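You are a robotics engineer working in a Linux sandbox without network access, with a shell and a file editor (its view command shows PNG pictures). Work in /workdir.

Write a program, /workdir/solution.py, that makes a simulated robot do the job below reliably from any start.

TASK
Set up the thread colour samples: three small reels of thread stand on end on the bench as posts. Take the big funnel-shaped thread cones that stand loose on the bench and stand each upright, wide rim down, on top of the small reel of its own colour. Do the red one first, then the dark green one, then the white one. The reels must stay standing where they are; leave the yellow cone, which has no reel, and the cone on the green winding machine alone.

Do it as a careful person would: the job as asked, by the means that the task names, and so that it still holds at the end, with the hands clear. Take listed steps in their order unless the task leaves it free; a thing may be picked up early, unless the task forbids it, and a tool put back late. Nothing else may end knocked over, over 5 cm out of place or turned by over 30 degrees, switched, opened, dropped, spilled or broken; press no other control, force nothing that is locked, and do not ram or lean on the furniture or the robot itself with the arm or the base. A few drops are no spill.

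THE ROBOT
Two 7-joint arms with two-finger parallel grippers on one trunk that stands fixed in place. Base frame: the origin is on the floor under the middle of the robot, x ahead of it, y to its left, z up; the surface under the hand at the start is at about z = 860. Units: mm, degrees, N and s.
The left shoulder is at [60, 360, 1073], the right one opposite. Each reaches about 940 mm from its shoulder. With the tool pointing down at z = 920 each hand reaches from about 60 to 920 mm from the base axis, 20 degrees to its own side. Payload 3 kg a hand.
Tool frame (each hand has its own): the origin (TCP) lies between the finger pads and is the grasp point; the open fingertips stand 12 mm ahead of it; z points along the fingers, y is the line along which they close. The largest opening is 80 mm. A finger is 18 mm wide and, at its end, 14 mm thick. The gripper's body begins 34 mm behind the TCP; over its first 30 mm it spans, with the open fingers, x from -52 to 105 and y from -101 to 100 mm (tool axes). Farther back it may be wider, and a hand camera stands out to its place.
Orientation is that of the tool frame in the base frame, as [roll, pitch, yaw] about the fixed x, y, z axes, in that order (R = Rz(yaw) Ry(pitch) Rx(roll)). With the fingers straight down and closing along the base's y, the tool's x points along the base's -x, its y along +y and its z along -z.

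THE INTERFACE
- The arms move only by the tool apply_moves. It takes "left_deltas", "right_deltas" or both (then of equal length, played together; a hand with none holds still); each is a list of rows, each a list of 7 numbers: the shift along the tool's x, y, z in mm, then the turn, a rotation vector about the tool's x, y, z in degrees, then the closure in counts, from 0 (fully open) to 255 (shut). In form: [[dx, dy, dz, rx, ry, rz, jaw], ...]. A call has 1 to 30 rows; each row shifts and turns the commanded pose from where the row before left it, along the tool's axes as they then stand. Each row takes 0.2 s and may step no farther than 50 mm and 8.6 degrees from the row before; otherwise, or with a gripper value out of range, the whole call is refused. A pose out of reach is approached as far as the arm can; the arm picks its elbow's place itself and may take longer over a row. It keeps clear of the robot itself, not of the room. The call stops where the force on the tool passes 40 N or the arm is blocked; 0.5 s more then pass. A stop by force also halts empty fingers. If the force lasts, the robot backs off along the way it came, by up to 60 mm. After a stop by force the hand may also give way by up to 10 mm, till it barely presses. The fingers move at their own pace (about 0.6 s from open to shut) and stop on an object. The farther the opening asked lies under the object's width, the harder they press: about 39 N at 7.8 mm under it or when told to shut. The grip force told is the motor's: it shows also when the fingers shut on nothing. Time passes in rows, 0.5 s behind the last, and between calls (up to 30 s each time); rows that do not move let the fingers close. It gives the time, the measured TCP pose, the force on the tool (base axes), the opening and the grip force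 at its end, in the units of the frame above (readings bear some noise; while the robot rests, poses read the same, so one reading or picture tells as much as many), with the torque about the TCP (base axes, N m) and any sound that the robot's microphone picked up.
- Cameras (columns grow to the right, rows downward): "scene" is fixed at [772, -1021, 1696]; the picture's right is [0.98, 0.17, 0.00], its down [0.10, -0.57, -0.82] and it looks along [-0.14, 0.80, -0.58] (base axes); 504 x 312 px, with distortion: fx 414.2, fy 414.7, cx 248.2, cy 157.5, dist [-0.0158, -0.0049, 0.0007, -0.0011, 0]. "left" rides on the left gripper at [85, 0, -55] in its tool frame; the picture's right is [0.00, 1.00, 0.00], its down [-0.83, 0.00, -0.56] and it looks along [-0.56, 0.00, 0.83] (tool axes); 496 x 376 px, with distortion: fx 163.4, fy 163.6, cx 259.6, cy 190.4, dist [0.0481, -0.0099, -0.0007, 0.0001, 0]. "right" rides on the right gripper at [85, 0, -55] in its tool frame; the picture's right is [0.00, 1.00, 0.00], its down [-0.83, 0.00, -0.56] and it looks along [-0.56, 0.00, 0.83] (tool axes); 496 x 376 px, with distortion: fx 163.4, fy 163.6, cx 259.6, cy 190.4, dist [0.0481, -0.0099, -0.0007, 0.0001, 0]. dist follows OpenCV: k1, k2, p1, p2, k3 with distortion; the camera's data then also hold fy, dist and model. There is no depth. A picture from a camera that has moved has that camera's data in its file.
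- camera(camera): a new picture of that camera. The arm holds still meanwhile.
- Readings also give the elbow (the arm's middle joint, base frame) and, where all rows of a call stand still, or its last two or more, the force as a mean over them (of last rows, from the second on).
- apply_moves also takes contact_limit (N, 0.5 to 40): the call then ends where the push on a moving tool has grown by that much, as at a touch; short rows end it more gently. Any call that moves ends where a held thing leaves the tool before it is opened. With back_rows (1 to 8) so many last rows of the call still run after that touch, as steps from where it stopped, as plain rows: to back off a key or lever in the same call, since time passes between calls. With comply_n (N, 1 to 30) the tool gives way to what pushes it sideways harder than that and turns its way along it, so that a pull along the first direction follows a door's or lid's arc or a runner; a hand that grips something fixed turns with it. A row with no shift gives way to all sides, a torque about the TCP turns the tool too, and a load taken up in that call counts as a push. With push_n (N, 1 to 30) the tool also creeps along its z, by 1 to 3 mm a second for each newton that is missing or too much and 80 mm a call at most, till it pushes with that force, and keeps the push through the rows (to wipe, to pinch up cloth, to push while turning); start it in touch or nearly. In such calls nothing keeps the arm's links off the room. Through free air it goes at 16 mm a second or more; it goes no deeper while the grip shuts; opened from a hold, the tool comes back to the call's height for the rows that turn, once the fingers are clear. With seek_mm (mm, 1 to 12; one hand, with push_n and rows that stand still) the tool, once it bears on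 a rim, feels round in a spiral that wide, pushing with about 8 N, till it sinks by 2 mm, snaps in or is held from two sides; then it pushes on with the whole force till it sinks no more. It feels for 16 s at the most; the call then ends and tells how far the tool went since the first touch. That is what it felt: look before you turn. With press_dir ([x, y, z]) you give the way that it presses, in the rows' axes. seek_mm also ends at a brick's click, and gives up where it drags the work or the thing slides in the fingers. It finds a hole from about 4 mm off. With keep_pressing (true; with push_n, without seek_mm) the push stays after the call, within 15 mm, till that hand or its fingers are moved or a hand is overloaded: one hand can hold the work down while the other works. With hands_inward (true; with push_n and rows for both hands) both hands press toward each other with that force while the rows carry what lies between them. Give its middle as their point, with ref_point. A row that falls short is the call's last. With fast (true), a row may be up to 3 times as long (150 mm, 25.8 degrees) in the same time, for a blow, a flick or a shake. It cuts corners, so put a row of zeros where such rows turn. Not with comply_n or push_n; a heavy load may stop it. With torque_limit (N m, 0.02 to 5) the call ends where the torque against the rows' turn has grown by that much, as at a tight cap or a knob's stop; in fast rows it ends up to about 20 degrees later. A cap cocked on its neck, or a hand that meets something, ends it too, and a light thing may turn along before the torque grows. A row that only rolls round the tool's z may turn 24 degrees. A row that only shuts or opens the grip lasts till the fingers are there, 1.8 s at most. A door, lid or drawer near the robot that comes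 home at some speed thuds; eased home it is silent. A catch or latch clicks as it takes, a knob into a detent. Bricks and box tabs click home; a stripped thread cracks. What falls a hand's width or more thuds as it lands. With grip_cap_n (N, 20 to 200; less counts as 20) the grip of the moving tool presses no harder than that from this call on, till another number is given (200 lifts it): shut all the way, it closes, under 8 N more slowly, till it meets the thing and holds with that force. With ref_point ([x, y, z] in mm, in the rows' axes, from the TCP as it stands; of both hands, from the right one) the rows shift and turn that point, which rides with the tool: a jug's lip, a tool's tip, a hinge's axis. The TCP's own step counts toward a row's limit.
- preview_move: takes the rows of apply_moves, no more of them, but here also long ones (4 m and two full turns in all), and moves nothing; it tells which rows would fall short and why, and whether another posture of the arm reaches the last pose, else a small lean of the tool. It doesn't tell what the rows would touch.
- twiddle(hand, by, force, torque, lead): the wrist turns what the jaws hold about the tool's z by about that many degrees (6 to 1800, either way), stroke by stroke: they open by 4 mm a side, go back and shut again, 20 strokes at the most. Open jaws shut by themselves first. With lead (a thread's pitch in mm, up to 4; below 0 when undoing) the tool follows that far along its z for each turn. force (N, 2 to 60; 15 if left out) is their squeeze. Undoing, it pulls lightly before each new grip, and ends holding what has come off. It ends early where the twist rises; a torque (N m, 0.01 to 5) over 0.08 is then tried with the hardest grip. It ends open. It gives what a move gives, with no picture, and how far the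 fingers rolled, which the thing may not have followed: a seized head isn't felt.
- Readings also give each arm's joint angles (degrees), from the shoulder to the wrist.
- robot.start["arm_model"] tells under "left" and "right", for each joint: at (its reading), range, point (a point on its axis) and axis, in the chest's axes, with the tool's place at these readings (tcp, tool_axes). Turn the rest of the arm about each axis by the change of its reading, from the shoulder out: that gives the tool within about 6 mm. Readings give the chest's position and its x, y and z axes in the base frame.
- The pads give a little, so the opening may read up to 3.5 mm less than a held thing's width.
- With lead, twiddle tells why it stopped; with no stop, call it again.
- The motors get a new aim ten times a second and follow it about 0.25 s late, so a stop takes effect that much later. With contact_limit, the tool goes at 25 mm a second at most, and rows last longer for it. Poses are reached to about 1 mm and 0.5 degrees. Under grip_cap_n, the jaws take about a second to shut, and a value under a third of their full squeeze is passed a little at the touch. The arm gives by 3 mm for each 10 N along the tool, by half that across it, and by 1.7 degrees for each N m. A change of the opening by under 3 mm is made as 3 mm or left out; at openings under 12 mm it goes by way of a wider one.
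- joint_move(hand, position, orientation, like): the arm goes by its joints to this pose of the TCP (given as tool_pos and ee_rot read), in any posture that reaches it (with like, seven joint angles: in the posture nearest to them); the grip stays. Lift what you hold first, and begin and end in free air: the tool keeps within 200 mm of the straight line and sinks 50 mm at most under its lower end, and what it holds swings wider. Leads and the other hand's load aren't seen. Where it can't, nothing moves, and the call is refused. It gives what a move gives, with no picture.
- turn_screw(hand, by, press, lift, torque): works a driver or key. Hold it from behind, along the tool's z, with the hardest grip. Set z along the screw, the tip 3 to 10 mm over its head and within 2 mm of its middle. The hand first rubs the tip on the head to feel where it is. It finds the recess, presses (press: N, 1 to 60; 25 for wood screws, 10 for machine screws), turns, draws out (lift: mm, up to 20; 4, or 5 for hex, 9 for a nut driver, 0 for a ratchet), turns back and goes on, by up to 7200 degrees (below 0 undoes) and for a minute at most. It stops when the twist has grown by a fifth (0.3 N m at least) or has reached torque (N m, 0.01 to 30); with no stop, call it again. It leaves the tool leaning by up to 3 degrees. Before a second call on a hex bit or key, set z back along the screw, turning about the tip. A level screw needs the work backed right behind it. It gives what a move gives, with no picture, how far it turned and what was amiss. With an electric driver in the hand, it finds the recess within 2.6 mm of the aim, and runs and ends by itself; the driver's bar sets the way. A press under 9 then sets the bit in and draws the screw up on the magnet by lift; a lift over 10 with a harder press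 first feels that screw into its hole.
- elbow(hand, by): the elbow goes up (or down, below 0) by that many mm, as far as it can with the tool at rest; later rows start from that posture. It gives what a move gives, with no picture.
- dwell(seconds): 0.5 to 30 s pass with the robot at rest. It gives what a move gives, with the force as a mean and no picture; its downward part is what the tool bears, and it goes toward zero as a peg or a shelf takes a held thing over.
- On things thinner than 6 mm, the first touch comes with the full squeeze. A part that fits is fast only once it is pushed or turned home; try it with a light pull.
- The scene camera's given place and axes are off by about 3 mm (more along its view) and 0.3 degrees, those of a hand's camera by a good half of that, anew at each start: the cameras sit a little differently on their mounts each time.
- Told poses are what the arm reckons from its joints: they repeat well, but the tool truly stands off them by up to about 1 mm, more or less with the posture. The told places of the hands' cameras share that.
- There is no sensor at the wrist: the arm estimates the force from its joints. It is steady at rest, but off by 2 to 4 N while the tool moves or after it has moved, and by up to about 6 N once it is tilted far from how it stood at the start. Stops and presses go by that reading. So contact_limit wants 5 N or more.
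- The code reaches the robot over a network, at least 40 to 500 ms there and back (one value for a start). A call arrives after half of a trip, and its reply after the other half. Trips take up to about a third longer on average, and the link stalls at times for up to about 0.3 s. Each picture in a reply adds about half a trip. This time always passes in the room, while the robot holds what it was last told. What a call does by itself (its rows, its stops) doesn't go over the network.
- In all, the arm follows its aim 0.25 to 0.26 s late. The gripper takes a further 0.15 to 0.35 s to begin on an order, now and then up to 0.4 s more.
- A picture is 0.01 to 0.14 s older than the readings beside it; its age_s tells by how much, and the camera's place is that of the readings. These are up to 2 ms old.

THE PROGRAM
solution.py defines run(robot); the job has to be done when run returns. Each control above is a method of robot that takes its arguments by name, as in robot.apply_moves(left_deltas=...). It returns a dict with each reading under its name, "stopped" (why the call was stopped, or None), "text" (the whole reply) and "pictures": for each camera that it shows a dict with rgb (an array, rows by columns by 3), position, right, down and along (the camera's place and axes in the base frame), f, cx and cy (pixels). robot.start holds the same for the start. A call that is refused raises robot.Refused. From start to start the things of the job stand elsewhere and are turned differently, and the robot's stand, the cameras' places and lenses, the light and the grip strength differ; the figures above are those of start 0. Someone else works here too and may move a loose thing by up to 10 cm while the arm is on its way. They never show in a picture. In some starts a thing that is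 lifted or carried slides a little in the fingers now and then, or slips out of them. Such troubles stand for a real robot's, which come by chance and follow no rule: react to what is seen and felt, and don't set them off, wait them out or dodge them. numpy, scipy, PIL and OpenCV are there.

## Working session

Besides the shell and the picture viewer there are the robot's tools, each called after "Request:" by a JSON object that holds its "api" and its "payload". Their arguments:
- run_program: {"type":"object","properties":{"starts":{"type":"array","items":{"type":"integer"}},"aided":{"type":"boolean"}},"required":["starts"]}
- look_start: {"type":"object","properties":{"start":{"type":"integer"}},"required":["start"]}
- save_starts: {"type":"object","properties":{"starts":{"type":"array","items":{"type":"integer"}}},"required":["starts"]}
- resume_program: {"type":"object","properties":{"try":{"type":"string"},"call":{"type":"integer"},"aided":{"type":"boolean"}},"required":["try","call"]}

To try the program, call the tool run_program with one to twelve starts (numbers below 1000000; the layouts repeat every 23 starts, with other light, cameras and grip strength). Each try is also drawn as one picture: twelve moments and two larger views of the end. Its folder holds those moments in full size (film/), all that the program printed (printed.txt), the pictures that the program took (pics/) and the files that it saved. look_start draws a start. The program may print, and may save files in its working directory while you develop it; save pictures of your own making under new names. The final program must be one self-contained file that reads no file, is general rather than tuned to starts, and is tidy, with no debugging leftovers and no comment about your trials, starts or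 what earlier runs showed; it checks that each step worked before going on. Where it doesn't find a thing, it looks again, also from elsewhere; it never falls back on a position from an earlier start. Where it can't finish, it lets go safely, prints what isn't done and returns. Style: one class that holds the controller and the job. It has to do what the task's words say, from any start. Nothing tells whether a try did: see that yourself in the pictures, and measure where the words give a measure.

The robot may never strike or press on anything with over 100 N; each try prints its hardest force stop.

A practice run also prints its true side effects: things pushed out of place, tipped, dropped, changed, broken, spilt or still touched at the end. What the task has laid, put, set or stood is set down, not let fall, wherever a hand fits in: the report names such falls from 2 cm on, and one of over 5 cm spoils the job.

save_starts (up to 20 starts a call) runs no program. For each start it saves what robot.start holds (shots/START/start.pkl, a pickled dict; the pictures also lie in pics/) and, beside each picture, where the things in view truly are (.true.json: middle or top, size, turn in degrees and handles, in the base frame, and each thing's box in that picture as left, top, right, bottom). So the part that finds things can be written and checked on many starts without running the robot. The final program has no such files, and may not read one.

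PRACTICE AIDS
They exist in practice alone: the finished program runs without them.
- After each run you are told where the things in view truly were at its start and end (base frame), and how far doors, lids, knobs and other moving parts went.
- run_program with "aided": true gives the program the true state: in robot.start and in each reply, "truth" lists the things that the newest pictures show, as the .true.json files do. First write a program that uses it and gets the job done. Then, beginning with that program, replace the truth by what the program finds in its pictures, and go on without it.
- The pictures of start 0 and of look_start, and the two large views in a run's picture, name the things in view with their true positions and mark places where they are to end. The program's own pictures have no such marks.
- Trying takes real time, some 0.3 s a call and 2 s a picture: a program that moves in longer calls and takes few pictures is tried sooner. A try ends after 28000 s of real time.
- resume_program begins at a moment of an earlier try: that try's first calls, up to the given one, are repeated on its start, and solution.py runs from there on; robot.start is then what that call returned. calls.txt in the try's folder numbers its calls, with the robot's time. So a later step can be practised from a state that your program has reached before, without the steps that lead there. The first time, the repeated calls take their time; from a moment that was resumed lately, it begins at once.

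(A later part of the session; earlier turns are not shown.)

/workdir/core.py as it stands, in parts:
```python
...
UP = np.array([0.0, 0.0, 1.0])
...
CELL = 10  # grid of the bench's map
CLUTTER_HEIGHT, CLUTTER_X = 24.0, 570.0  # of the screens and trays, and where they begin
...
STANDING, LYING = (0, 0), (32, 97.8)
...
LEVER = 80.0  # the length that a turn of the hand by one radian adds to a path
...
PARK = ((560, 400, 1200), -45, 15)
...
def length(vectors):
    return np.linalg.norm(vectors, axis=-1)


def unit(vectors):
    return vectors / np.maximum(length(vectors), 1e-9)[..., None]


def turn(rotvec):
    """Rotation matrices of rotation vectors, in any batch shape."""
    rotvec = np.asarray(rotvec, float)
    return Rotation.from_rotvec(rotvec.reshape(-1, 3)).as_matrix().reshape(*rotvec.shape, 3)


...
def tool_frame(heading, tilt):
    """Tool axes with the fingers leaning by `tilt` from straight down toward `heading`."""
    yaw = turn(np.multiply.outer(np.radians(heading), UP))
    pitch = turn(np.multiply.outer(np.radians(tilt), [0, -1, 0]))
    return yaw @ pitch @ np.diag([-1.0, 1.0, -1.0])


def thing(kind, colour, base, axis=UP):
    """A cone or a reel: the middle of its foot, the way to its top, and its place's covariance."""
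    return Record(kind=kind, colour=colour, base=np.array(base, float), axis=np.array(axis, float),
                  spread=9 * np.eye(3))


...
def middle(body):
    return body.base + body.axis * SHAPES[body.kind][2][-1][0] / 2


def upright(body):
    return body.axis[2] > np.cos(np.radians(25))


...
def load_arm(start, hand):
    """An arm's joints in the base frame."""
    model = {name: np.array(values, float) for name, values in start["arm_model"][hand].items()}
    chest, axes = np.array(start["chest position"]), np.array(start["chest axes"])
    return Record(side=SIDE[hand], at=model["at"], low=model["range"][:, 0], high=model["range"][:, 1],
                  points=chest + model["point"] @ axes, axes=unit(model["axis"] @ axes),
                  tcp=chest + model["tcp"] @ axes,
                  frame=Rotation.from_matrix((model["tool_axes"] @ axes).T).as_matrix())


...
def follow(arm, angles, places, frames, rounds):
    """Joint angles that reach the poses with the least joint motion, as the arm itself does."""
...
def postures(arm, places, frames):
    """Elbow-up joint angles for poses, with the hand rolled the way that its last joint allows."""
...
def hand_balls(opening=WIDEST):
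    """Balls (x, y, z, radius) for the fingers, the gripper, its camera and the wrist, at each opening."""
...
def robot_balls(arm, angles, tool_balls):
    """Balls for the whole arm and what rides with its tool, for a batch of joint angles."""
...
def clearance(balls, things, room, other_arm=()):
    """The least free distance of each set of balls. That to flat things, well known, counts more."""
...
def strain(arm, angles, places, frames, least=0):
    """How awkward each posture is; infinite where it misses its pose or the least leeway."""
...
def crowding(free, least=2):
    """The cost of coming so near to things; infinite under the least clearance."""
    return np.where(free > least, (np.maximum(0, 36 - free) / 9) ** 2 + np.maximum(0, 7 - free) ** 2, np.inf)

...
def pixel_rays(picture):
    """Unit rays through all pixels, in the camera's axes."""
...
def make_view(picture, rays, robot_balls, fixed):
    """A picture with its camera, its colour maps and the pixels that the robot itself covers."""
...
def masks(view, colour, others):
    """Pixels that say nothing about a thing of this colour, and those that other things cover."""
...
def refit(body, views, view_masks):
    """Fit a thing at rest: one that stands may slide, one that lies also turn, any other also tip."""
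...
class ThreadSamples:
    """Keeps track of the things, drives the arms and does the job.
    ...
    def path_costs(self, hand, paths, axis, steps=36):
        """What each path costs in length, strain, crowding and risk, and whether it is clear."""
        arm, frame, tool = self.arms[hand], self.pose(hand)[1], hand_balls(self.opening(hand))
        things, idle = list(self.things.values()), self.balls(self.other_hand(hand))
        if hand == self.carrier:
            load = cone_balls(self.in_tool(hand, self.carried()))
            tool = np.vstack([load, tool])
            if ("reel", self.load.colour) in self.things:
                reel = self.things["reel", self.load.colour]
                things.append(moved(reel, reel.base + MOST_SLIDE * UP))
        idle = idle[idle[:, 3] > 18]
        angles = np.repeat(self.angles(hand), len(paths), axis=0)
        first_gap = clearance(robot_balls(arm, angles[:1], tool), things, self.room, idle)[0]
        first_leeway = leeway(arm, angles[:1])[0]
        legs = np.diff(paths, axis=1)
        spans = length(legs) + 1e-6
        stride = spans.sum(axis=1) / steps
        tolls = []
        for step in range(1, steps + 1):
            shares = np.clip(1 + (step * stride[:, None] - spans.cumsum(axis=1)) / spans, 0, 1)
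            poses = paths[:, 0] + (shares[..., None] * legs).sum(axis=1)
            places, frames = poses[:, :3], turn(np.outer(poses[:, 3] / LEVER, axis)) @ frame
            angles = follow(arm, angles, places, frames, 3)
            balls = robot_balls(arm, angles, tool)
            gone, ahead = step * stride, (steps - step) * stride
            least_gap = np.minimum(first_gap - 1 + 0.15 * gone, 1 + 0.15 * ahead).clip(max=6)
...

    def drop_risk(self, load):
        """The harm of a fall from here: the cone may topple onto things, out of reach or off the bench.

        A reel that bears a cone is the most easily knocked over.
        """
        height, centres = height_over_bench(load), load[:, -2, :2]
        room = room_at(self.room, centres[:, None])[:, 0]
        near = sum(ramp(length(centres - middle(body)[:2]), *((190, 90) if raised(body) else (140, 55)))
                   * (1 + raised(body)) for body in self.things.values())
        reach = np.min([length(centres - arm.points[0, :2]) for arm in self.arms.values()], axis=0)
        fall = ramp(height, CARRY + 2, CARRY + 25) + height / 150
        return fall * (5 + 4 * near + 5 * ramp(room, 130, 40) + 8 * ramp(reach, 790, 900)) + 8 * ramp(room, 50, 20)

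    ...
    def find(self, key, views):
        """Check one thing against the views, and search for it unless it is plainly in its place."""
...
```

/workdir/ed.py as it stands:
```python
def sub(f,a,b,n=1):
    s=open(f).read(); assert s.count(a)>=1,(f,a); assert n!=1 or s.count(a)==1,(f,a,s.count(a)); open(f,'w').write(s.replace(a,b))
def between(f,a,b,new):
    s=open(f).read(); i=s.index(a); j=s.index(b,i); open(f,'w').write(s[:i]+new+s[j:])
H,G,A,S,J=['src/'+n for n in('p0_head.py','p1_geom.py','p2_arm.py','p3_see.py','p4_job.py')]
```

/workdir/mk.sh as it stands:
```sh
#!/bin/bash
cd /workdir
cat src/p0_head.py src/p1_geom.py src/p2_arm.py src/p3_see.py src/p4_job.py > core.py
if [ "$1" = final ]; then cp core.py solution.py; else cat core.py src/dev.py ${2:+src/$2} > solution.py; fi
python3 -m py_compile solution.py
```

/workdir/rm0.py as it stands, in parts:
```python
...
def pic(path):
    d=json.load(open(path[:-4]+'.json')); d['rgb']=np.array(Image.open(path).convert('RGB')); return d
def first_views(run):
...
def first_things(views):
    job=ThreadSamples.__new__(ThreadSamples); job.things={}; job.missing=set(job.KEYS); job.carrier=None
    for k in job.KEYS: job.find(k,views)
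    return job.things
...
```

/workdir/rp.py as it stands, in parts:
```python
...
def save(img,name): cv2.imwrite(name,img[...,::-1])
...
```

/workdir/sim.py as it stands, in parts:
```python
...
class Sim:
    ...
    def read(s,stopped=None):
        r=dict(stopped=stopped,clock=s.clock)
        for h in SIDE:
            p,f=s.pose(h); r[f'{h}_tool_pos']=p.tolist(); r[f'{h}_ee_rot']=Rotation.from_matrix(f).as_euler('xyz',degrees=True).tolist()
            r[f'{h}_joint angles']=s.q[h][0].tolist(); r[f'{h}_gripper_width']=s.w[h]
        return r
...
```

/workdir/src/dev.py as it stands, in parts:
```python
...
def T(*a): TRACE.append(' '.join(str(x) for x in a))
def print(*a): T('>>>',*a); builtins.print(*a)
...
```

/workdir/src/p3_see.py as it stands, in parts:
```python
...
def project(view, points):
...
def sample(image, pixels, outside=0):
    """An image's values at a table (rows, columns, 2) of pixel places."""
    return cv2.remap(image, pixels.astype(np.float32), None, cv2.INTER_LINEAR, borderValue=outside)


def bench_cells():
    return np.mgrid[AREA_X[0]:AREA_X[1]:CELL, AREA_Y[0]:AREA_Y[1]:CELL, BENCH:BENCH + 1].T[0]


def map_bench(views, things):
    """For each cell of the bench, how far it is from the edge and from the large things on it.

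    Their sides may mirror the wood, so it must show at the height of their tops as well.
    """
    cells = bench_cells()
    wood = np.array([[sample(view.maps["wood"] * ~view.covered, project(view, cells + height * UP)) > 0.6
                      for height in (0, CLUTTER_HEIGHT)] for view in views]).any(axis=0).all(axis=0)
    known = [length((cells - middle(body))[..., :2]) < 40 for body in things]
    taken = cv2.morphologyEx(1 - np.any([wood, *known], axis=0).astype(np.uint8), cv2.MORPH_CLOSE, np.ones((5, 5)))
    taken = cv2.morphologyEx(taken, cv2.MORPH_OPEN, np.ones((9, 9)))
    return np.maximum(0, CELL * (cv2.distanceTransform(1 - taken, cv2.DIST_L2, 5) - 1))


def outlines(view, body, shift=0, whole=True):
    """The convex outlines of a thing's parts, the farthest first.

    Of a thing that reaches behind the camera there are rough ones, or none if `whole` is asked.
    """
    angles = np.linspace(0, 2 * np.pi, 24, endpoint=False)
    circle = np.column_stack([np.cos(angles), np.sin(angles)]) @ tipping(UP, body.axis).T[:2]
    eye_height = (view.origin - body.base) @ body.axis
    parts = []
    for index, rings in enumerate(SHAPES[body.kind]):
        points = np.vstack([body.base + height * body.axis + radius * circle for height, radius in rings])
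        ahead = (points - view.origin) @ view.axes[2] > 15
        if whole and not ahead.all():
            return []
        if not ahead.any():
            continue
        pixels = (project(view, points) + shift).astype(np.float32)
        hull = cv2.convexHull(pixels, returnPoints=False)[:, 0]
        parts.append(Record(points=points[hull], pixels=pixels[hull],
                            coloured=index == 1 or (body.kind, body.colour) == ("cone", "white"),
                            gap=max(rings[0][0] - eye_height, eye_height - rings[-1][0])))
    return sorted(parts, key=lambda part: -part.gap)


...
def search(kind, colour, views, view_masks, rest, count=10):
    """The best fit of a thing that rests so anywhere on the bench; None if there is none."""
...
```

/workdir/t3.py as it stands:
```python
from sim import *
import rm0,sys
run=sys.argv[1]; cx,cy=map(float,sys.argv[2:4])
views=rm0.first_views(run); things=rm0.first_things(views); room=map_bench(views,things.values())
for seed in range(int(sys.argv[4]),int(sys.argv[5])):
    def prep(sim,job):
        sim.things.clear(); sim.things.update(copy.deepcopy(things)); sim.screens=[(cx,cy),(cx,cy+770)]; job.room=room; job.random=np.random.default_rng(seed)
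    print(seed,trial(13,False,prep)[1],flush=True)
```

View /workdir/chk_map.png

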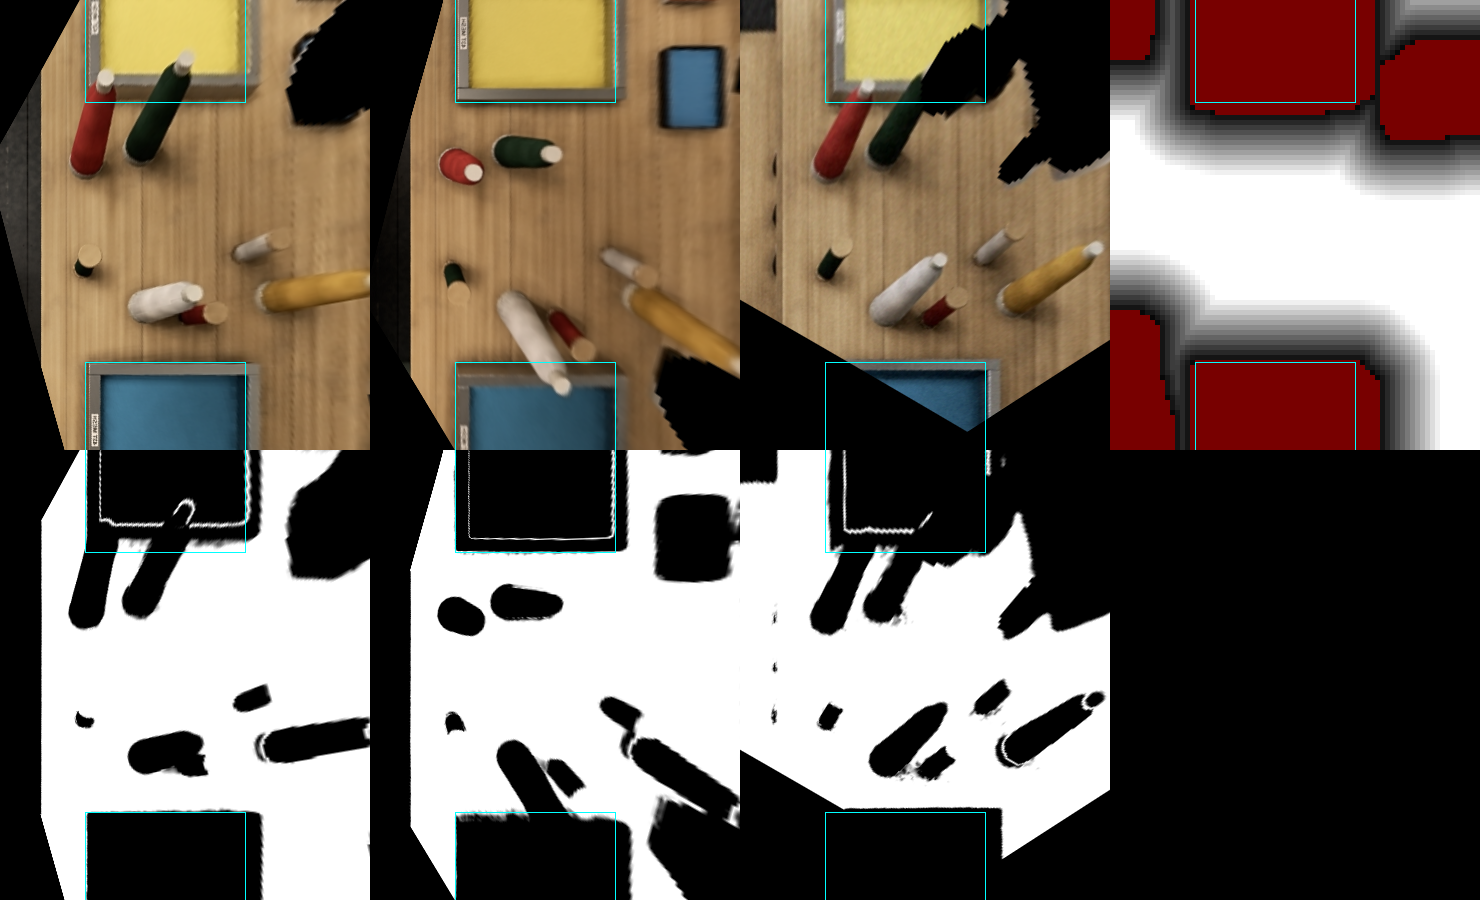

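```bash
cd /workdir; export OMP_NUM_THREADS=1 OPENBLAS_NUM_THREADS=1; python3 - <<'E'
from ed import *
between(S,"def map_bench(","def outlines(",'''def map_bench(views, things):
    """For each cell of the bench, how far it is from the edge and from the large things on it.

    Their sides may mirror the wood, so it must show at the height of their tops as well. Near the
    edge two views must show it, as one may be seeing the bench's front.
    """
    cells = bench_cells()
    votes = np.array([[sample(view.maps["wood"] * ~view.covered, project(view, cells + height * UP)) > 0.6
                       for height in (0, CLUTTER_HEIGHT)] for view in views]).sum(axis=0).min(axis=0)
    free = votes > (cells[..., 0] < CLUTTER_X)
    for body in things:
        free |= length((cells - middle(body))[..., :2]) < 40
    taken = cv2.morphologyEx(np.uint8(~free), cv2.MORPH_CLOSE, np.ones((5, 5)))
    taken = cv2.morphologyEx(taken, cv2.MORPH_OPEN, np.ones((9, 9)))
    return np.maximum(0, CELL * (cv2.distanceTransform(1 - taken, cv2.DIST_L2, 5) - 1))


''')
between(J,"        stride = spans.sum(axis=1) / steps\n","    def drop_risk(",'''        ends = spans.cumsum(axis=1)
        marks = np.sort(np.hstack([ends, np.outer(ends[:, -1], np.arange(1, steps) / steps)]))
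        tolls = []
        for gone in marks.T:
            shares = np.clip(1 + (gone[:, None] - ends) / spans, 0, 1)
            poses = paths[:, 0] + (shares[..., None] * legs).sum(axis=1)
            places, frames = poses[:, :3], turn(np.outer(poses[:, 3] / LEVER, axis)) @ frame
            angles = follow(arm, angles, places, frames, 3)
            balls = robot_balls(arm, angles, tool)
            least_gap = np.minimum(first_gap - 1 + 0.15 * gone, 1 + 0.15 * (ends[:, -1] - gone)).clip(max=6)
            least_leeway = (first_leeway - 1 + 0.1 * gone).clip(max=0)
            tolls.append(1 + crowding(clearance(balls, things, self.room, idle), least_gap)
                         + 0.3 * strain(arm, angles, places, frames, least_leeway)
                         + (self.drop_risk(balls[:, :len(load)]) if hand == self.carrier else 0))
        costs = (np.minimum(tolls, 200).T * np.gradient(marks, axis=1)).sum(axis=1)
        return costs, np.isfinite(tolls).all(axis=0)

''')
sub(J,'''        """What each path costs in length, strain, crowding and risk, and whether it is clear."""''','''        """What each path costs in length, strain, crowding and risk, and whether it is clear.

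        It is tested at even steps and at each bend.
        """''')
E
./mk.sh; python3 t4.py | awk '{print $1,$2,$15,$17,$19,$21}' | paste - - - ; python3 t3.py runs/018_start1025 750 -400 0 8 > r1.txt & python3 t3.py runs/018_start1025 750 -400 8 16 > r2.txt; wait; cat r1.txt r2.txt
```

```text
012_start1000 11 -5 -5 -15 2680	012_start1001 12 5 0 -5 2757	012_start1002 13 -5 -5 -15 2659
012_start1003 14 -5 -5 -15 2667	012_start1004 15 -4 -10 -15 2358	012_start1005 16 0 -6 -15 2280
012_start1006 17 -5 -9 -15 2708	012_start1007 18 0 -6 -15 2382	012_start1008 19 0 -5 -15 2376
012_start1009 20 5 -9 -15 2682	012_start1010 21 15 5 -5 2746	012_start1011 22 -5 -9 -15 2504
017_start1012 0 -5 -15 -15 2377	017_start1013 1 -5 -5 -15 2679	017_start1014 2 0 -5 -5 2397
017_start1015 3 -5 -9 -15 2649	017_start1016 4 -5 -9 -15 2667	017_start1017 5 -5 -10 -15 2665
017_start1018 6 -5 -5 -15 2465	017_start1019 7 -4 -15 -15 2187	017_start1020 8 -5 -15 -15 2499
017_start1021 9 0 -15 -15 2352	017_start1022 10 -5 -5 -5 2740	017_start1023 11 -5 -9 -15 2648
018_start1024 12 5 -5 -5 2690	018_start1025 13 -5 -5 -15 2695	018_start1026 14 -5 -5 -15 2620
018_start1027 15 0 -9 -15 2404	018_start1028 16 0 -5 -6 2272	018_start1029 17 -5 -5 -15 2720
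018_start1030 18 -4 -5 -15 2386	018_start1031 19 5 -6 -15 2367	018_start1032 20 5 -15 -15 2682
018_start1033 21 5 -5 -15 2743	018_start1034 22 5 -9 -15 2531	018_start1035 0 -5 -5 -5 2736
0 13 OK clock 96 cpu 8 jm0 high 3.8 scr 25[ 843. -217.  875.] free 30('load', ('reel', 'green'), 19) r:l20 g:l20 w:r12 [] []
1 13 OK clock 94 cpu 8 jm0 high 6.8 scr 72[ 662. -170.  860.] free 28('load', ('cone', 'green'), 76) r:l20 g:l20 w:r12 [] []
2 13 OK clock 96 cpu 8 jm0 high 6.8 scr 69[ 662. -173.  875.] free 24('load', ('cone', 'green'), 80) r:l20 g:l20 w:r12 [] []
3 13 OK clock 96 cpu 8 jm0 high 8.0 scr 72[ 662. -170.  860.] free 9('arm', ('cone', 'red'), 74, 6) r:l20 g:l20 w:r12 [] []
4 13 OK clock 93 cpu 8 jm0 high 6.4 scr 72[ 662. -170.  860.] free 21('load', ('cone', 'green'), 76) r:l20 g:l20 w:r12 [] []
5 13 OK clock 95 cpu 8 jm0 high 3.4 scr 23[ 784. -219.  875.] free 17('arm', ('cone', 'green'), 76, 14) r:l20 g:l20 w:r12 [] []
6 13 OK clock 95 cpu 8 jm0 high 3.8 scr 36[ 847. -206.  875.] free 24('arm', ('cone', 'green'), 75, 20) r:l20 g:l20 w:r12 [] []
7 13 OK clock 95 cpu 8 jm0 high 3.4 scr 21[ 785. -221.  875.] free 20('arm', ('cone', 'green'), 76, 14) r:l20 g:l20 w:r12 [] []
8 13 OK clock 94 cpu 8 jm0 high 7.0 scr 72[ 662. -170.  860.] free 10('load', ('cone', 'green'), 76) r:l20 g:l20 w:r12 [] []
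9 13 OK clock 94 cpu 8 jm0 high 6.8 scr 72[ 662. -170.  860.] free 20('load', ('cone', 'green'), 78) r:l20 g:l20 w:r12 [] []
10 13 OK clock 93 cpu 8 jm0 high 7.2 scr 72[ 662. -170.  860.] free 18('load', ('cone', 'green'), 78) r:l20 g:l20 w:r12 [] []
11 13 OK clock 92 cpu 8 jm0 high 3.6 scr 30[ 753. -212.  875.] free 14('arm', ('cone', 'green'), 75, 14) r:l20 g:l20 w:r12 [] []
12 13 OK clock 93 cpu 8 jm0 high 5.0 scr 71[ 647. -171.  875.] free 23('load', ('cone', 'green'), 78) r:l20 g:l20 w:r12 [] []
13 13 OK clock 95 cpu 8 jm0 high 6.0 scr 72[ 662. -170.  860.] free 8('load', ('cone', 'green'), 78) r:l20 g:l20 w:r12 [] []
14 13 OK clock 94 cpu 8 jm0 high 3.6 scr 25[ 670. -218.  890.] free 13('arm', ('cone', 'green'), 78, 14) r:l20 g:l20 w:r12 [] []
15 13 OK clock 94 cpu 8 jm0 high 6.2 scr 72[ 662. -170.  860.] free 10('load', ('cone', 'green'), 76) r:l20 g:l20 w:r12 [] []
```

View /workdir/chk_maps.png

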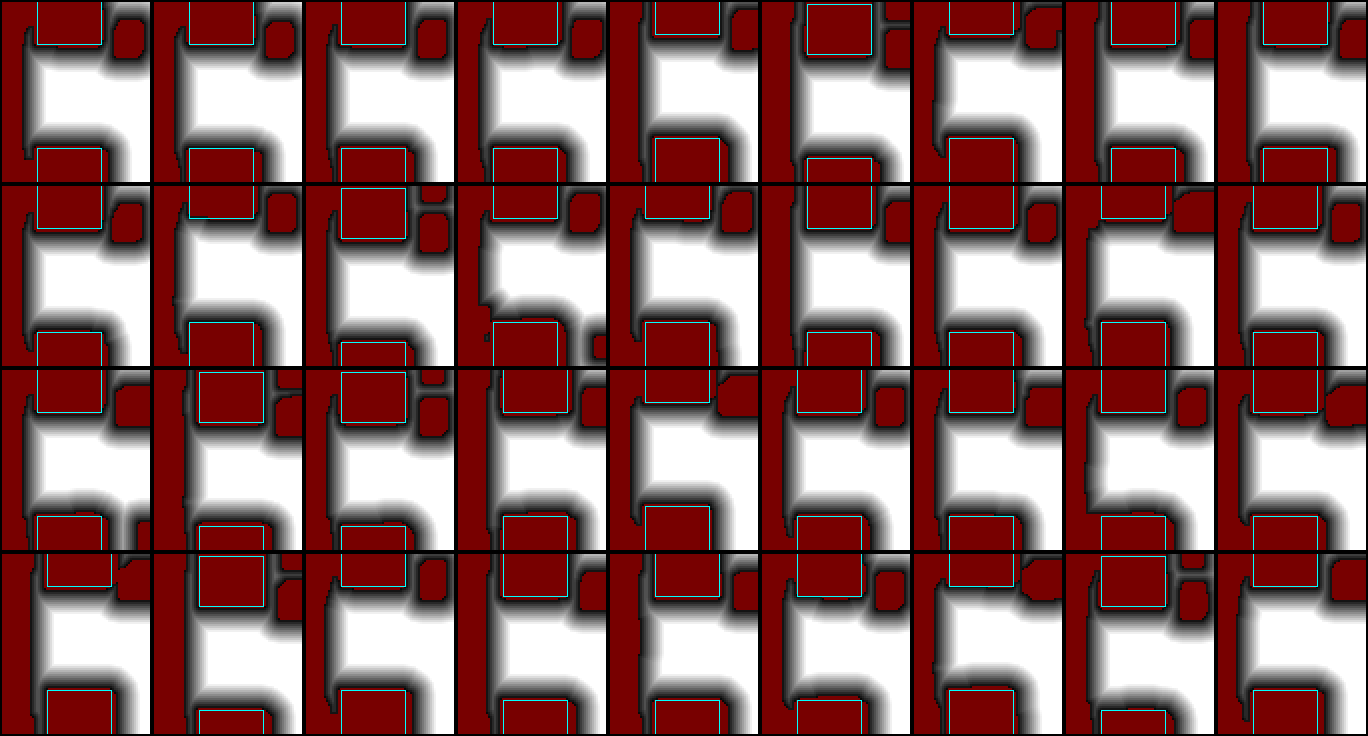

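```bash
cd /workdir; export OMP_NUM_THREADS=1 OPENBLAS_NUM_THREADS=1; head -24 runs/018_start1031/calls.txt | paste - - - -; ls runs/018_start1031/pics/*.png | head -20; python3 - <<'E'
from PIL import Image, ImageDraw
import glob
fs=sorted(glob.glob('runs/018_start1031/pics/*.png'))[3:12]
out=Image.new('RGB',(504*3,376*3))
for i,f in enumerate(fs):
    im=Image.open(f).convert('RGB'); ImageDraw.Draw(im).text((3,3),f.split('/')[-1],fill='cyan'); out.paste(im,(504*(i%3),376*(i//3)))
out.save('chk_1031.png')
E
```

```text
1 1.7 s apply_moves	2 3.8 s apply_moves	3 4.0 s camera	4 4.5 s camera
5 4.8 s camera	6 8.6 s apply_moves	7 11.0 s apply_moves	8 11.2 s camera
9 12.3 s apply_moves	10 15.1 s apply_moves	11 15.3 s camera	12 16.4 s apply_moves
13 18.5 s apply_moves	14 19.6 s apply_moves	15 22.5 s apply_moves	16 23.8 s apply_moves
17 25.3 s apply_moves	18 25.6 s camera	19 25.9 s camera	20 27.2 s apply_moves
21 29.3 s apply_moves	22 31.0 s apply_moves	23 31.2 s camera	24 32.7 s apply_moves
runs/018_start1031/pics/000_left.png
runs/018_start1031/pics/000_right.png
runs/018_start1031/pics/000_scene.png
runs/018_start1031/pics/003_left.png
runs/018_start1031/pics/004_right.png
runs/018_start1031/pics/005_scene.png
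runs/018_start1031/pics/009_left.png
runs/018_start1031/pics/012_left.png
runs/018_start1031/pics/021_left.png
runs/018_start1031/pics/022_scene.png
runs/018_start1031/pics/027_left.png
runs/018_start1031/pics/030_left.png
runs/018_start1031/pics/034_right.png
runs/018_start1031/pics/038_left.png
runs/018_start1031/pics/039_right.png
runs/018_start1031/pics/040_scene.png
runs/018_start1031/pics/044_right.png
runs/018_start1031/pics/047_right.png
runs/018_start1031/pics/055_right.png
runs/018_start1031/pics/056_scene.png
```

View /workdir/chk_1031.png

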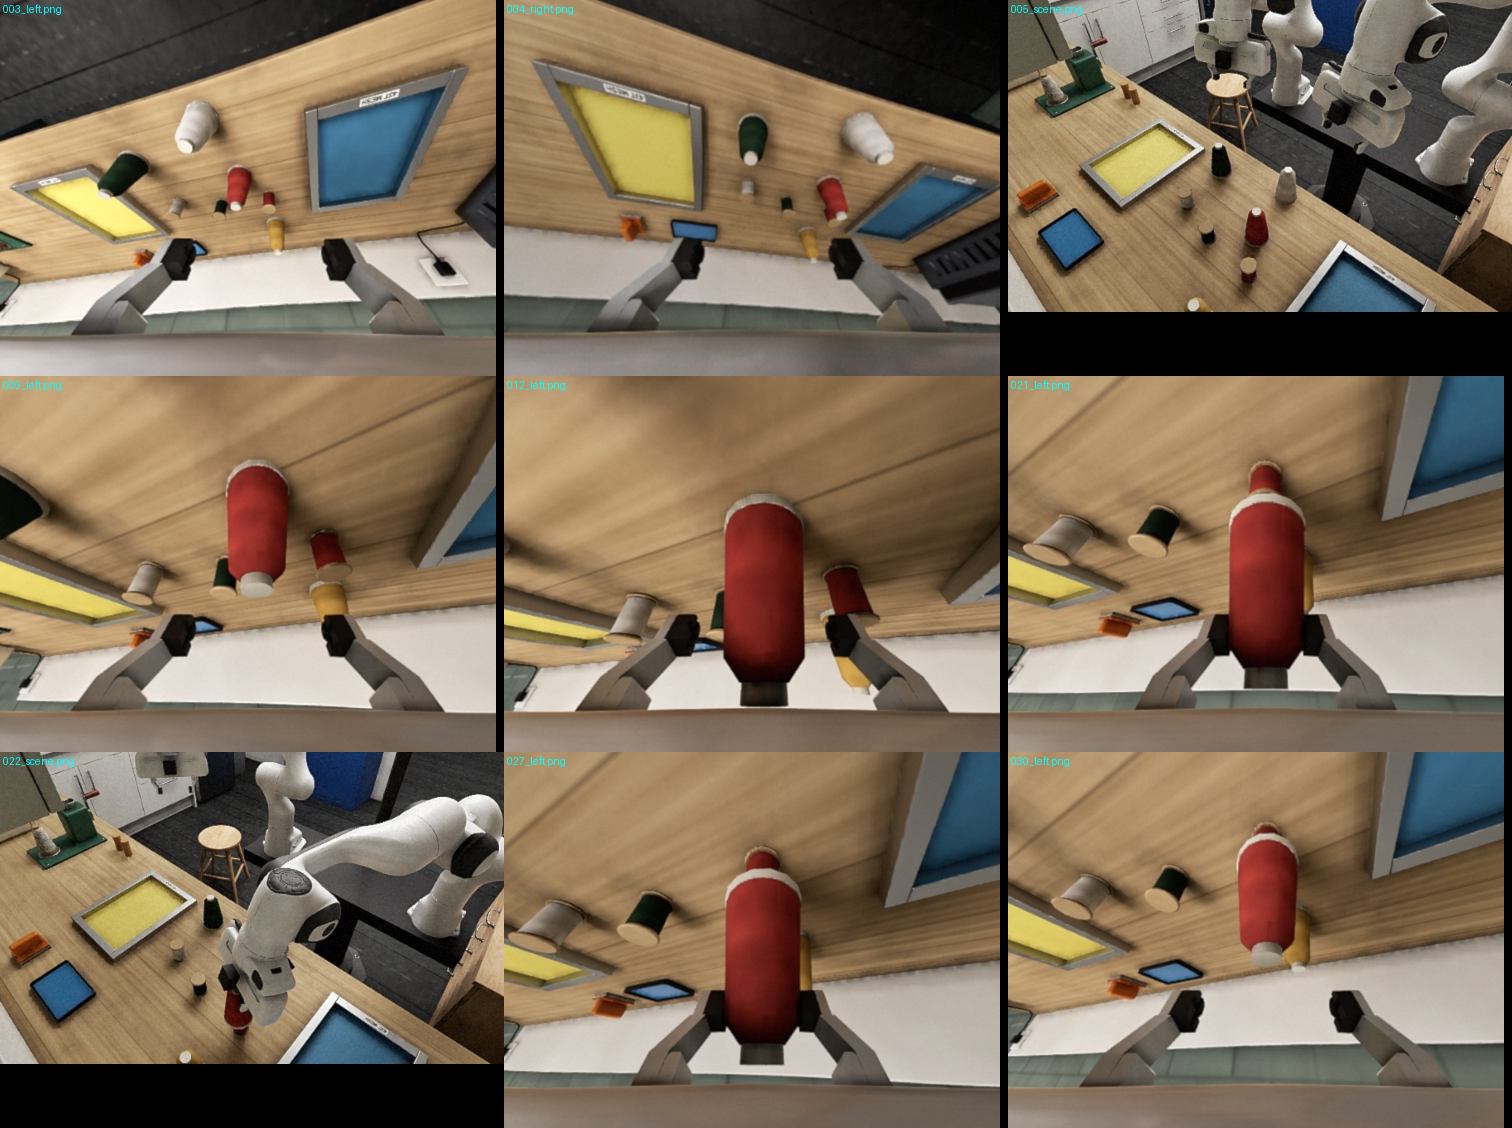

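```bash
cd /workdir; export OMP_NUM_THREADS=1 OPENBLAS_NUM_THREADS=1; sed -n 25,36p runs/018_start1031/calls.txt | paste - - - -; cat > t5.py <<'E'
import rm0,sys,glob
from core import *
import core
from PIL import Image
np.set_printoptions(precision=1,suppress=True)
run='runs/018_start1031'
def tool(p):
    cam=np.array([p['right'],p['down'],p['along']]); T=unit(np.array([[0,1,0],[-.83,0,-.56],[-.56,0,.83]]))
    frame=Rotation.from_matrix(cam.T@T).as_matrix(); return np.array(p['position'])-frame@[85,0,-55],frame
def balls_for(poses):
    b=np.vstack([robot_balls(a,postures(a,pl[None],fr[None]),hand_balls())[0] for h,(pl,fr) in poses.items() for a in [load_arm(rm0.START,h)]]); b[:,3]+=np.where(b[:,3]>30,8,1); return b
views=rm0.first_views(run); things=rm0.first_things(views)
job=ThreadSamples.__new__(ThreadSamples); job.things=things; job.missing=set(job.KEYS)-set(things); job.carrier=None
job.things['cone','red']=thing('cone','red',[864,125,920])
p=rm0.pic(run+'/pics/034_right.png')
v=make_view(p,pixel_rays(p),balls_for({'right':tool(p),'left':(np.array(PARK[0],float),tool_frame(*PARK[1:]))}),False)
img=p['rgb'].copy()
for k in job.KEYS:
    if k not in job.things: print(k,'unknown'); continue
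    old=job.things[k]; others=[b for kk,b in job.things.items() if kk!=k]
    s=refit(old,[v],[masks(v,k[1],others)]); job.find(k,[v]); new=job.things[k]
    print(k,old.base,'refit',s.base,round(s.rating,2),round(s.support,2),'->',new.base,new.axis,k in job.missing)
big=cv2.resize(img,None,fx=3,fy=3,interpolation=cv2.INTER_CUBIC)
for b in job.things.values():
    for part in outlines(v,b): cv2.polylines(big,[np.int32(part.pixels*3+1)],True,(0,255,255),1)
Image.fromarray(big).save('chk_034.png')
E
python3 t5.py
```

```text
25 34.4 s apply_moves	26 34.7 s camera	27 38.6 s apply_moves	28 42.2 s apply_moves
29 42.4 s camera	30 45.7 s apply_moves	31 47.9 s apply_moves	32 48.2 s camera
33 48.5 s camera	34 48.9 s camera	35 51.7 s apply_moves	36 54.5 s apply_moves
('cone', 'red') [864. 125. 920.] refit [866.8 132.  920. ] 0.93 0.44 -> [864. 125. 920.] [0. 0. 1.] False
('cone', 'green') [ 665.3 -170.9  860. ] refit [ 664.6 -178.8  860. ] 0.09 1.0 -> [ 744.3 -112.4  860. ] [0. 0. 1.] False
('cone', 'yellow') [1013.4  120.6  860. ] refit [1015.1  122.9  860. ] 0.92 1.0 -> [1013.2  120.9  860. ] [0. 0. 1.] False
('cone', 'white') [608.   44.4 860. ] refit [608.3  43.4 860. ] 0.96 0.4 -> [608.   44.4 860. ] [0. 0. 1.] False
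('reel', 'red') [863.5 127.3 860. ] refit [862.3 128.7 860. ] 0.94 1.0 -> [862.4 127.9 860. ] [0. 0. 1.] False
('reel', 'green') [857.7 -22.7 860. ] refit [857.1 -21.8 860. ] 0.52 0.01 -> [857.7 -22.7 860. ] [0. 0. 1.] False
('reel', 'white') [ 821.4 -149.4  860. ] refit [ 817.2 -149.7  860. ] 0.88 1.0 -> [ 820.5 -149.2  860. ] [0. 0. 1.] False
```

View /workdir/chk_034.png

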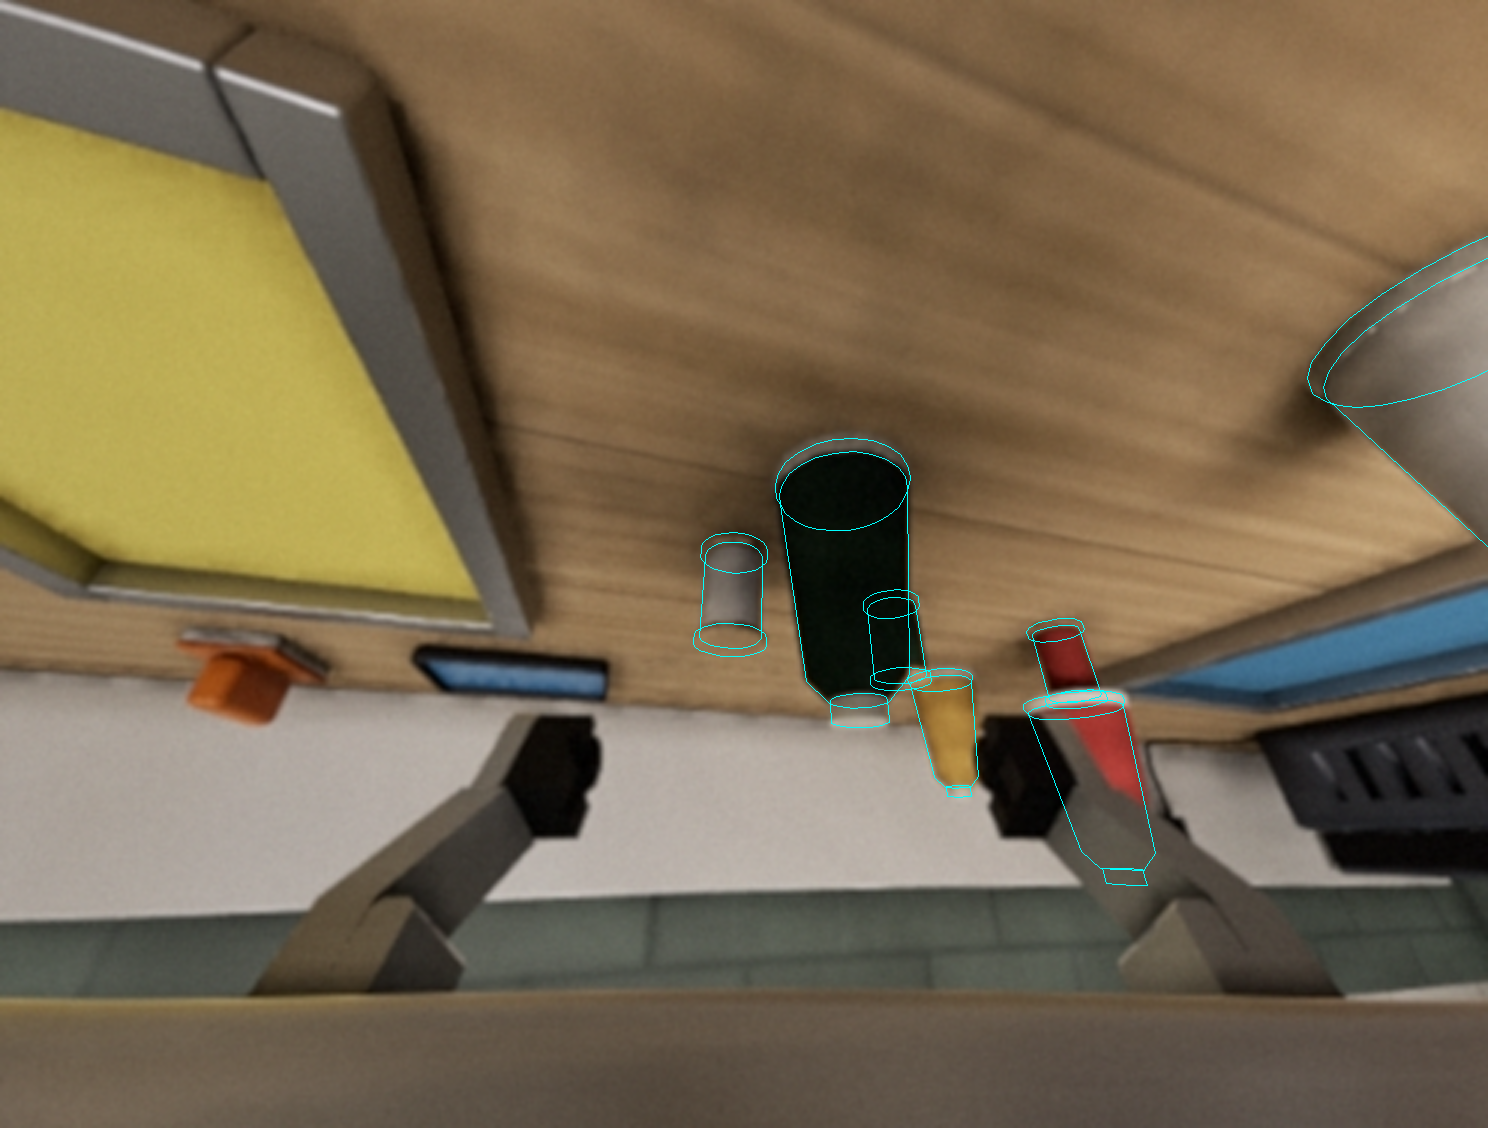

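```bash
cd /workdir; export OMP_NUM_THREADS=1 OPENBLAS_NUM_THREADS=1; cat > t6.py <<'E'
exec(open('t5.py').read().split("p=rm0.pic")[0])
import copy
p=rm0.pic(run+'/pics/034_right.png'); rays=pixel_rays(p); rng=np.random.default_rng(1); base=copy.deepcopy(job.things)
for i in range(24):
    pl,fr=tool(p)
    v=make_view(p,rays,balls_for({'right':(pl+rng.normal(0,.7,3),fr),'left':(np.array(PARK[0],float),tool_frame(*PARK[1:]))}),False)
    job.things=copy.deepcopy(base); job.missing=set()
    for k in (('cone','red'),('reel','red')): job.things[k].base[:2]+=rng.normal(0,2,2); job.things[k].spread=2*np.eye(3)
    out=[]
    for k in job.KEYS:
        old=job.things[k]; others=[b for kk,b in job.things.items() if kk!=k]
        s=refit(old,[v],[masks(v,k[1],others)]); job.find(k,[v]); new=job.things[k]
        if k[1]=='red': out.append(f"{k[0]} {old.base[:2]} refit {s.base[:2]} {s.rating:.2f}/{s.support:.2f} -> {new.base} {'' if upright(new) else 'LYING'}{'MISSING' if k in job.missing else ''}")
    print(' | '.join(out))
E
python3 t6.py
```

```text
cone [861.4 126.8] refit [866.7 131.9] 0.93/0.44 -> [861.4 126.8 920. ]  | reel [864.4 126.2] refit [862.2 128.6] 0.94/1.00 -> [863.4 127.1 860. ] 
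cone [864.1 126.1] refit [866.6 131.7] 0.90/0.47 -> [864.1 126.1 920. ]  | reel [862.  126.9] refit [862.1 128.5] 0.94/1.00 -> [861.7 127.3 860. ] 
cone [863.4 123.4] refit [865.7 130.6] 0.96/0.40 -> [863.4 123.4 920. ]  | reel [862.9 127.3] refit [862.2 128.6] 0.94/1.00 -> [862.5 127.7 860. ] 
cone [858.6 121.2] refit [865.1 130. ] 0.93/0.43 -> [858.6 121.2 920. ]  | reel [863.1 126.4] refit [862.2 128.6] 0.94/1.00 -> [862.5 127.1 860. ] 
cone [861.8 124.2] refit [866.3 131.4] 0.82/0.52 -> [861.5 124.7 920. ]  | reel [867.5 128.6] refit [862.7 129.2] 0.94/1.00 -> [866.3 129.6 860. ] 
cone [864.3 125.2] refit [866.4 131.4] 0.92/0.44 -> [864.3 125.2 920. ]  | reel [861.  125.9] refit [861.9 128.4] 0.94/1.00 -> [860.8 126.3 860. ] 
cone [864.2 125.1] refit [866.3 131.4] 0.89/0.47 -> [864.2 125.1 920. ]  | reel [862.4 128.5] refit [862.2 128.7] 0.94/1.00 -> [862.4 128.5 860. ] 
cone [865.5 124. ] refit [866.9 132. ] 0.92/0.45 -> [865.5 124.  920. ]  | reel [865.2 125.1] refit [862.3 128.7] 0.94/1.00 -> [863.9 126.4 860. ] 
cone [863.4 125.1] refit [866.7 131.9] 0.91/0.45 -> [863.4 125.1 920. ]  | reel [864.  125.3] refit [862.1 128.5] 0.94/1.00 -> [863.  126.3 860. ] 
cone [864.5 126.5] refit [866.7 132. ] 0.97/0.38 -> [864.5 126.5 920. ]  | reel [860.2 127.8] refit [862.  128.5] 0.94/1.00 -> [860.5 127.6 860. ] 
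cone [865.5 125.5] refit [867.2 132.4] 0.85/0.50 -> [864.6 126.4 920. ]  | reel [865.3 126.6] refit [862.4 128.8] 0.94/1.00 -> [864.2 127.6 860. ] 
cone [865.6 125.4] refit [866.7 131.9] 0.97/0.39 -> [865.6 125.4 920. ]  | reel [860.2 124.9] refit [861.8 128.2] 0.94/1.00 -> [860.  125.3 860. ] 
cone [864.  125.9] refit [866.5 131.6] 0.92/0.44 -> [864.  125.9 920. ]  | reel [864.4 129. ] refit [862.4 128.8] 0.94/1.00 -> [864.  129.3 860. ] 
cone [866.1 120.5] refit [866.3 131.3] 0.92/0.45 -> [866.1 120.5 920. ]  | reel [863.2 127.3] refit [862.2 128.6] 0.94/1.00 -> [862.7 127.8 860. ] 
cone [865.7 124.7] refit [866.6 131.7] 0.97/0.36 -> [865.7 124.7 920. ]  | reel [864.8 129.7] refit [862.5 129. ] 0.94/1.00 -> [864.4 130.  860. ] 
cone [867.5 124.8] refit [867.  132.1] 0.92/0.45 -> [867.5 124.8 920. ]  | reel [862.1 127.6] refit [862.1 128.6] 0.94/1.00 -> [861.9 127.8 860. ] 
cone [864.  123.6] refit [866.6 131.6] 0.95/0.42 -> [864.  123.6 920. ]  | reel [864.4 125.2] refit [862.2 128.6] 0.94/1.00 -> [863.3 126.3 860. ] 
cone [859.1 126.2] refit [866.5 131.9] 0.97/0.39 -> [859.1 126.2 920. ]  | reel [868.6 125.3] refit [862.5 128.9] 0.94/1.00 -> [866.5 127.2 860. ] 
cone [863.  124.3] refit [866.5 131.6] 0.98/0.36 -> [863.  124.3 920. ]  | reel [864.5 126.5] refit [862.3 128.7] 0.94/1.00 -> [863.6 127.4 860. ] 
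cone [863.4 123.1] refit [866.3 131.4] 0.93/0.45 -> [863.4 123.1 920. ]  | reel [863.5 125. ] refit [862.1 128.6] 0.94/1.00 -> [862.5 126.  860. ] 
cone [863.9 126. ] refit [867.  132.3] 0.97/0.37 -> [863.9 126.  920. ]  | reel [862.6 126.8] refit [862.1 128.6] 0.94/1.00 -> [862.2 127.3 860. ] 
cone [865.7 123.8] refit [866.9 132. ] 0.94/0.43 -> [865.7 123.8 920. ]  | reel [861.4 125.5] refit [861.9 128.4] 0.94/1.00 -> [861. 126. 860.] 
cone [864.3 120.7] refit [865.  129.8] 0.98/0.34 -> [864.3 120.7 920. ]  | reel [863.5 129.1] refit [862.3 128.8] 0.94/1.00 -> [863.2 129.2 860. ] 
cone [865.4 126.3] refit [867.3 132.6] 0.90/0.47 -> [865.4 126.3 920. ]  | reel [867.4 127.7] refit [862.6 129.1] 0.94/1.00 -> [866.  128.9 860. ] 
```

```bash
cd /workdir; export OMP_NUM_THREADS=1 OPENBLAS_NUM_THREADS=1; cat > t6.py <<'E'
exec(open('t5.py').read().split("p=rm0.pic")[0])
import copy
p=rm0.pic(run+'/pics/034_right.png'); rays=pixel_rays(p); rng=np.random.default_rng(1); base=copy.deepcopy(job.things)
for i in range(14):
    pl,fr=tool(p); d=rng.normal(0,1.2,3)
    v=make_view(p,rays,balls_for({'right':(pl+fr@d,fr),'left':(np.array(PARK[0],float),tool_frame(*PARK[1:]))}),False)
    job.things=copy.deepcopy(base); job.missing=set(); k='cone','red'
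    others=[b for kk,b in job.things.items() if kk!=k]; m=[masks(v,'red',others)]
    s=refit(job.things[k],[v],m); out=[f"{d} refit {s.base[:2]} {s.rating:.2f}/{s.support:.2f}"]
    for rest in (STANDING,LYING):
        b=search('cone','red',[v],m,rest); out.append(f"{b.base} {b.rating:.2f}/{b.support:.2f}" if b else 'none')
    print(' | '.join(out))
E
python3 t6.py
```

```text
[0.4 1.  0.4] refit [866.8 131.9] 0.98/0.36 | [1054.4  372.1  860. ] 0.99/1.00 | [1074.2  394.6  892. ] 0.73/1.00
[-1.6  1.1  0.5] refit [866.8 132. ] 0.91/0.46 | [1081.2  405.2  860. ] 0.98/1.00 | [1072.3  392.7  892. ] 0.73/1.00
[-0.6  0.7  0.4] refit [866.8 132. ] 0.94/0.43 | [1084.4  409.5  860. ] 0.98/1.00 | [1072.9  393.7  892. ] 0.74/1.00
[0.4 0.  0.7] refit [866.8 132. ] 0.95/0.42 | [1080.2  404.4  860. ] 0.99/1.00 | [1072.9  393.7  892. ] 0.74/1.00
[-0.9 -0.2 -0.6] refit [866.8 132. ] 0.81/0.53 | [1083.3  409.8  860. ] 0.93/1.00 | [1069.1  396.2  892. ] 0.73/1.00
[ 0.7  0.  -0.4] refit [866.8 132. ] 0.96/0.41 | [1057.4  375.8  860. ] 0.99/1.00 | [1070.7  388.4  892. ] 0.74/1.00
[-0.9 -0.3  0. ] refit [866.8 132. ] 0.82/0.52 | [1083.4  409.7  860. ] 0.95/1.00 | [1069.1  396.2  892. ] 0.73/1.00
[-0.3  1.6  1.2] refit [866.8 132.1] 0.98/0.35 | [1054.3  372.4  860. ] 0.99/1.00 | [1074.2  394.6  892. ] 0.73/1.00
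[-3.3 -2.3 -0.2] refit [866.8 132. ] 0.48/0.87 | [1057.   377.2  860. ] 0.91/1.00 | [1070.1  395.1  892. ] 0.80/1.00
[-0.5  0.3  0.3] refit [866.8 132. ] 0.93/0.45 | [1084.1  409.2  860. ] 0.97/1.00 | [1072.5  392.6  892. ] 0.73/1.00
[ 2.5 -1.3 -0.5] refit [866.8 132. ] 0.97/0.39 | [1057.4  375.8  860. ] 0.99/1.00 | [1074.2  394.6  892. ] 0.73/1.00
[2.5 0.8 0.8] refit [866.8 132.1] 0.97/0.27 | [1075.   398.5  860. ] 0.98/0.84 | [1078.2  398.8  892. ] 0.82/0.90
[-0.6 -2.   0.2] refit [866.8 132. ] 0.67/0.63 | [1057.2  377.3  860. ] 0.92/1.00 | [1070.   395.2  892. ] 0.76/1.00
[ 0.1 -1.5 -0.8] refit [866.8 132. ] 0.74/0.57 | [1057.1  377.3  860. ] 0.93/1.00 | [1069.6  396.9  892. ] 0.73/1.00
```

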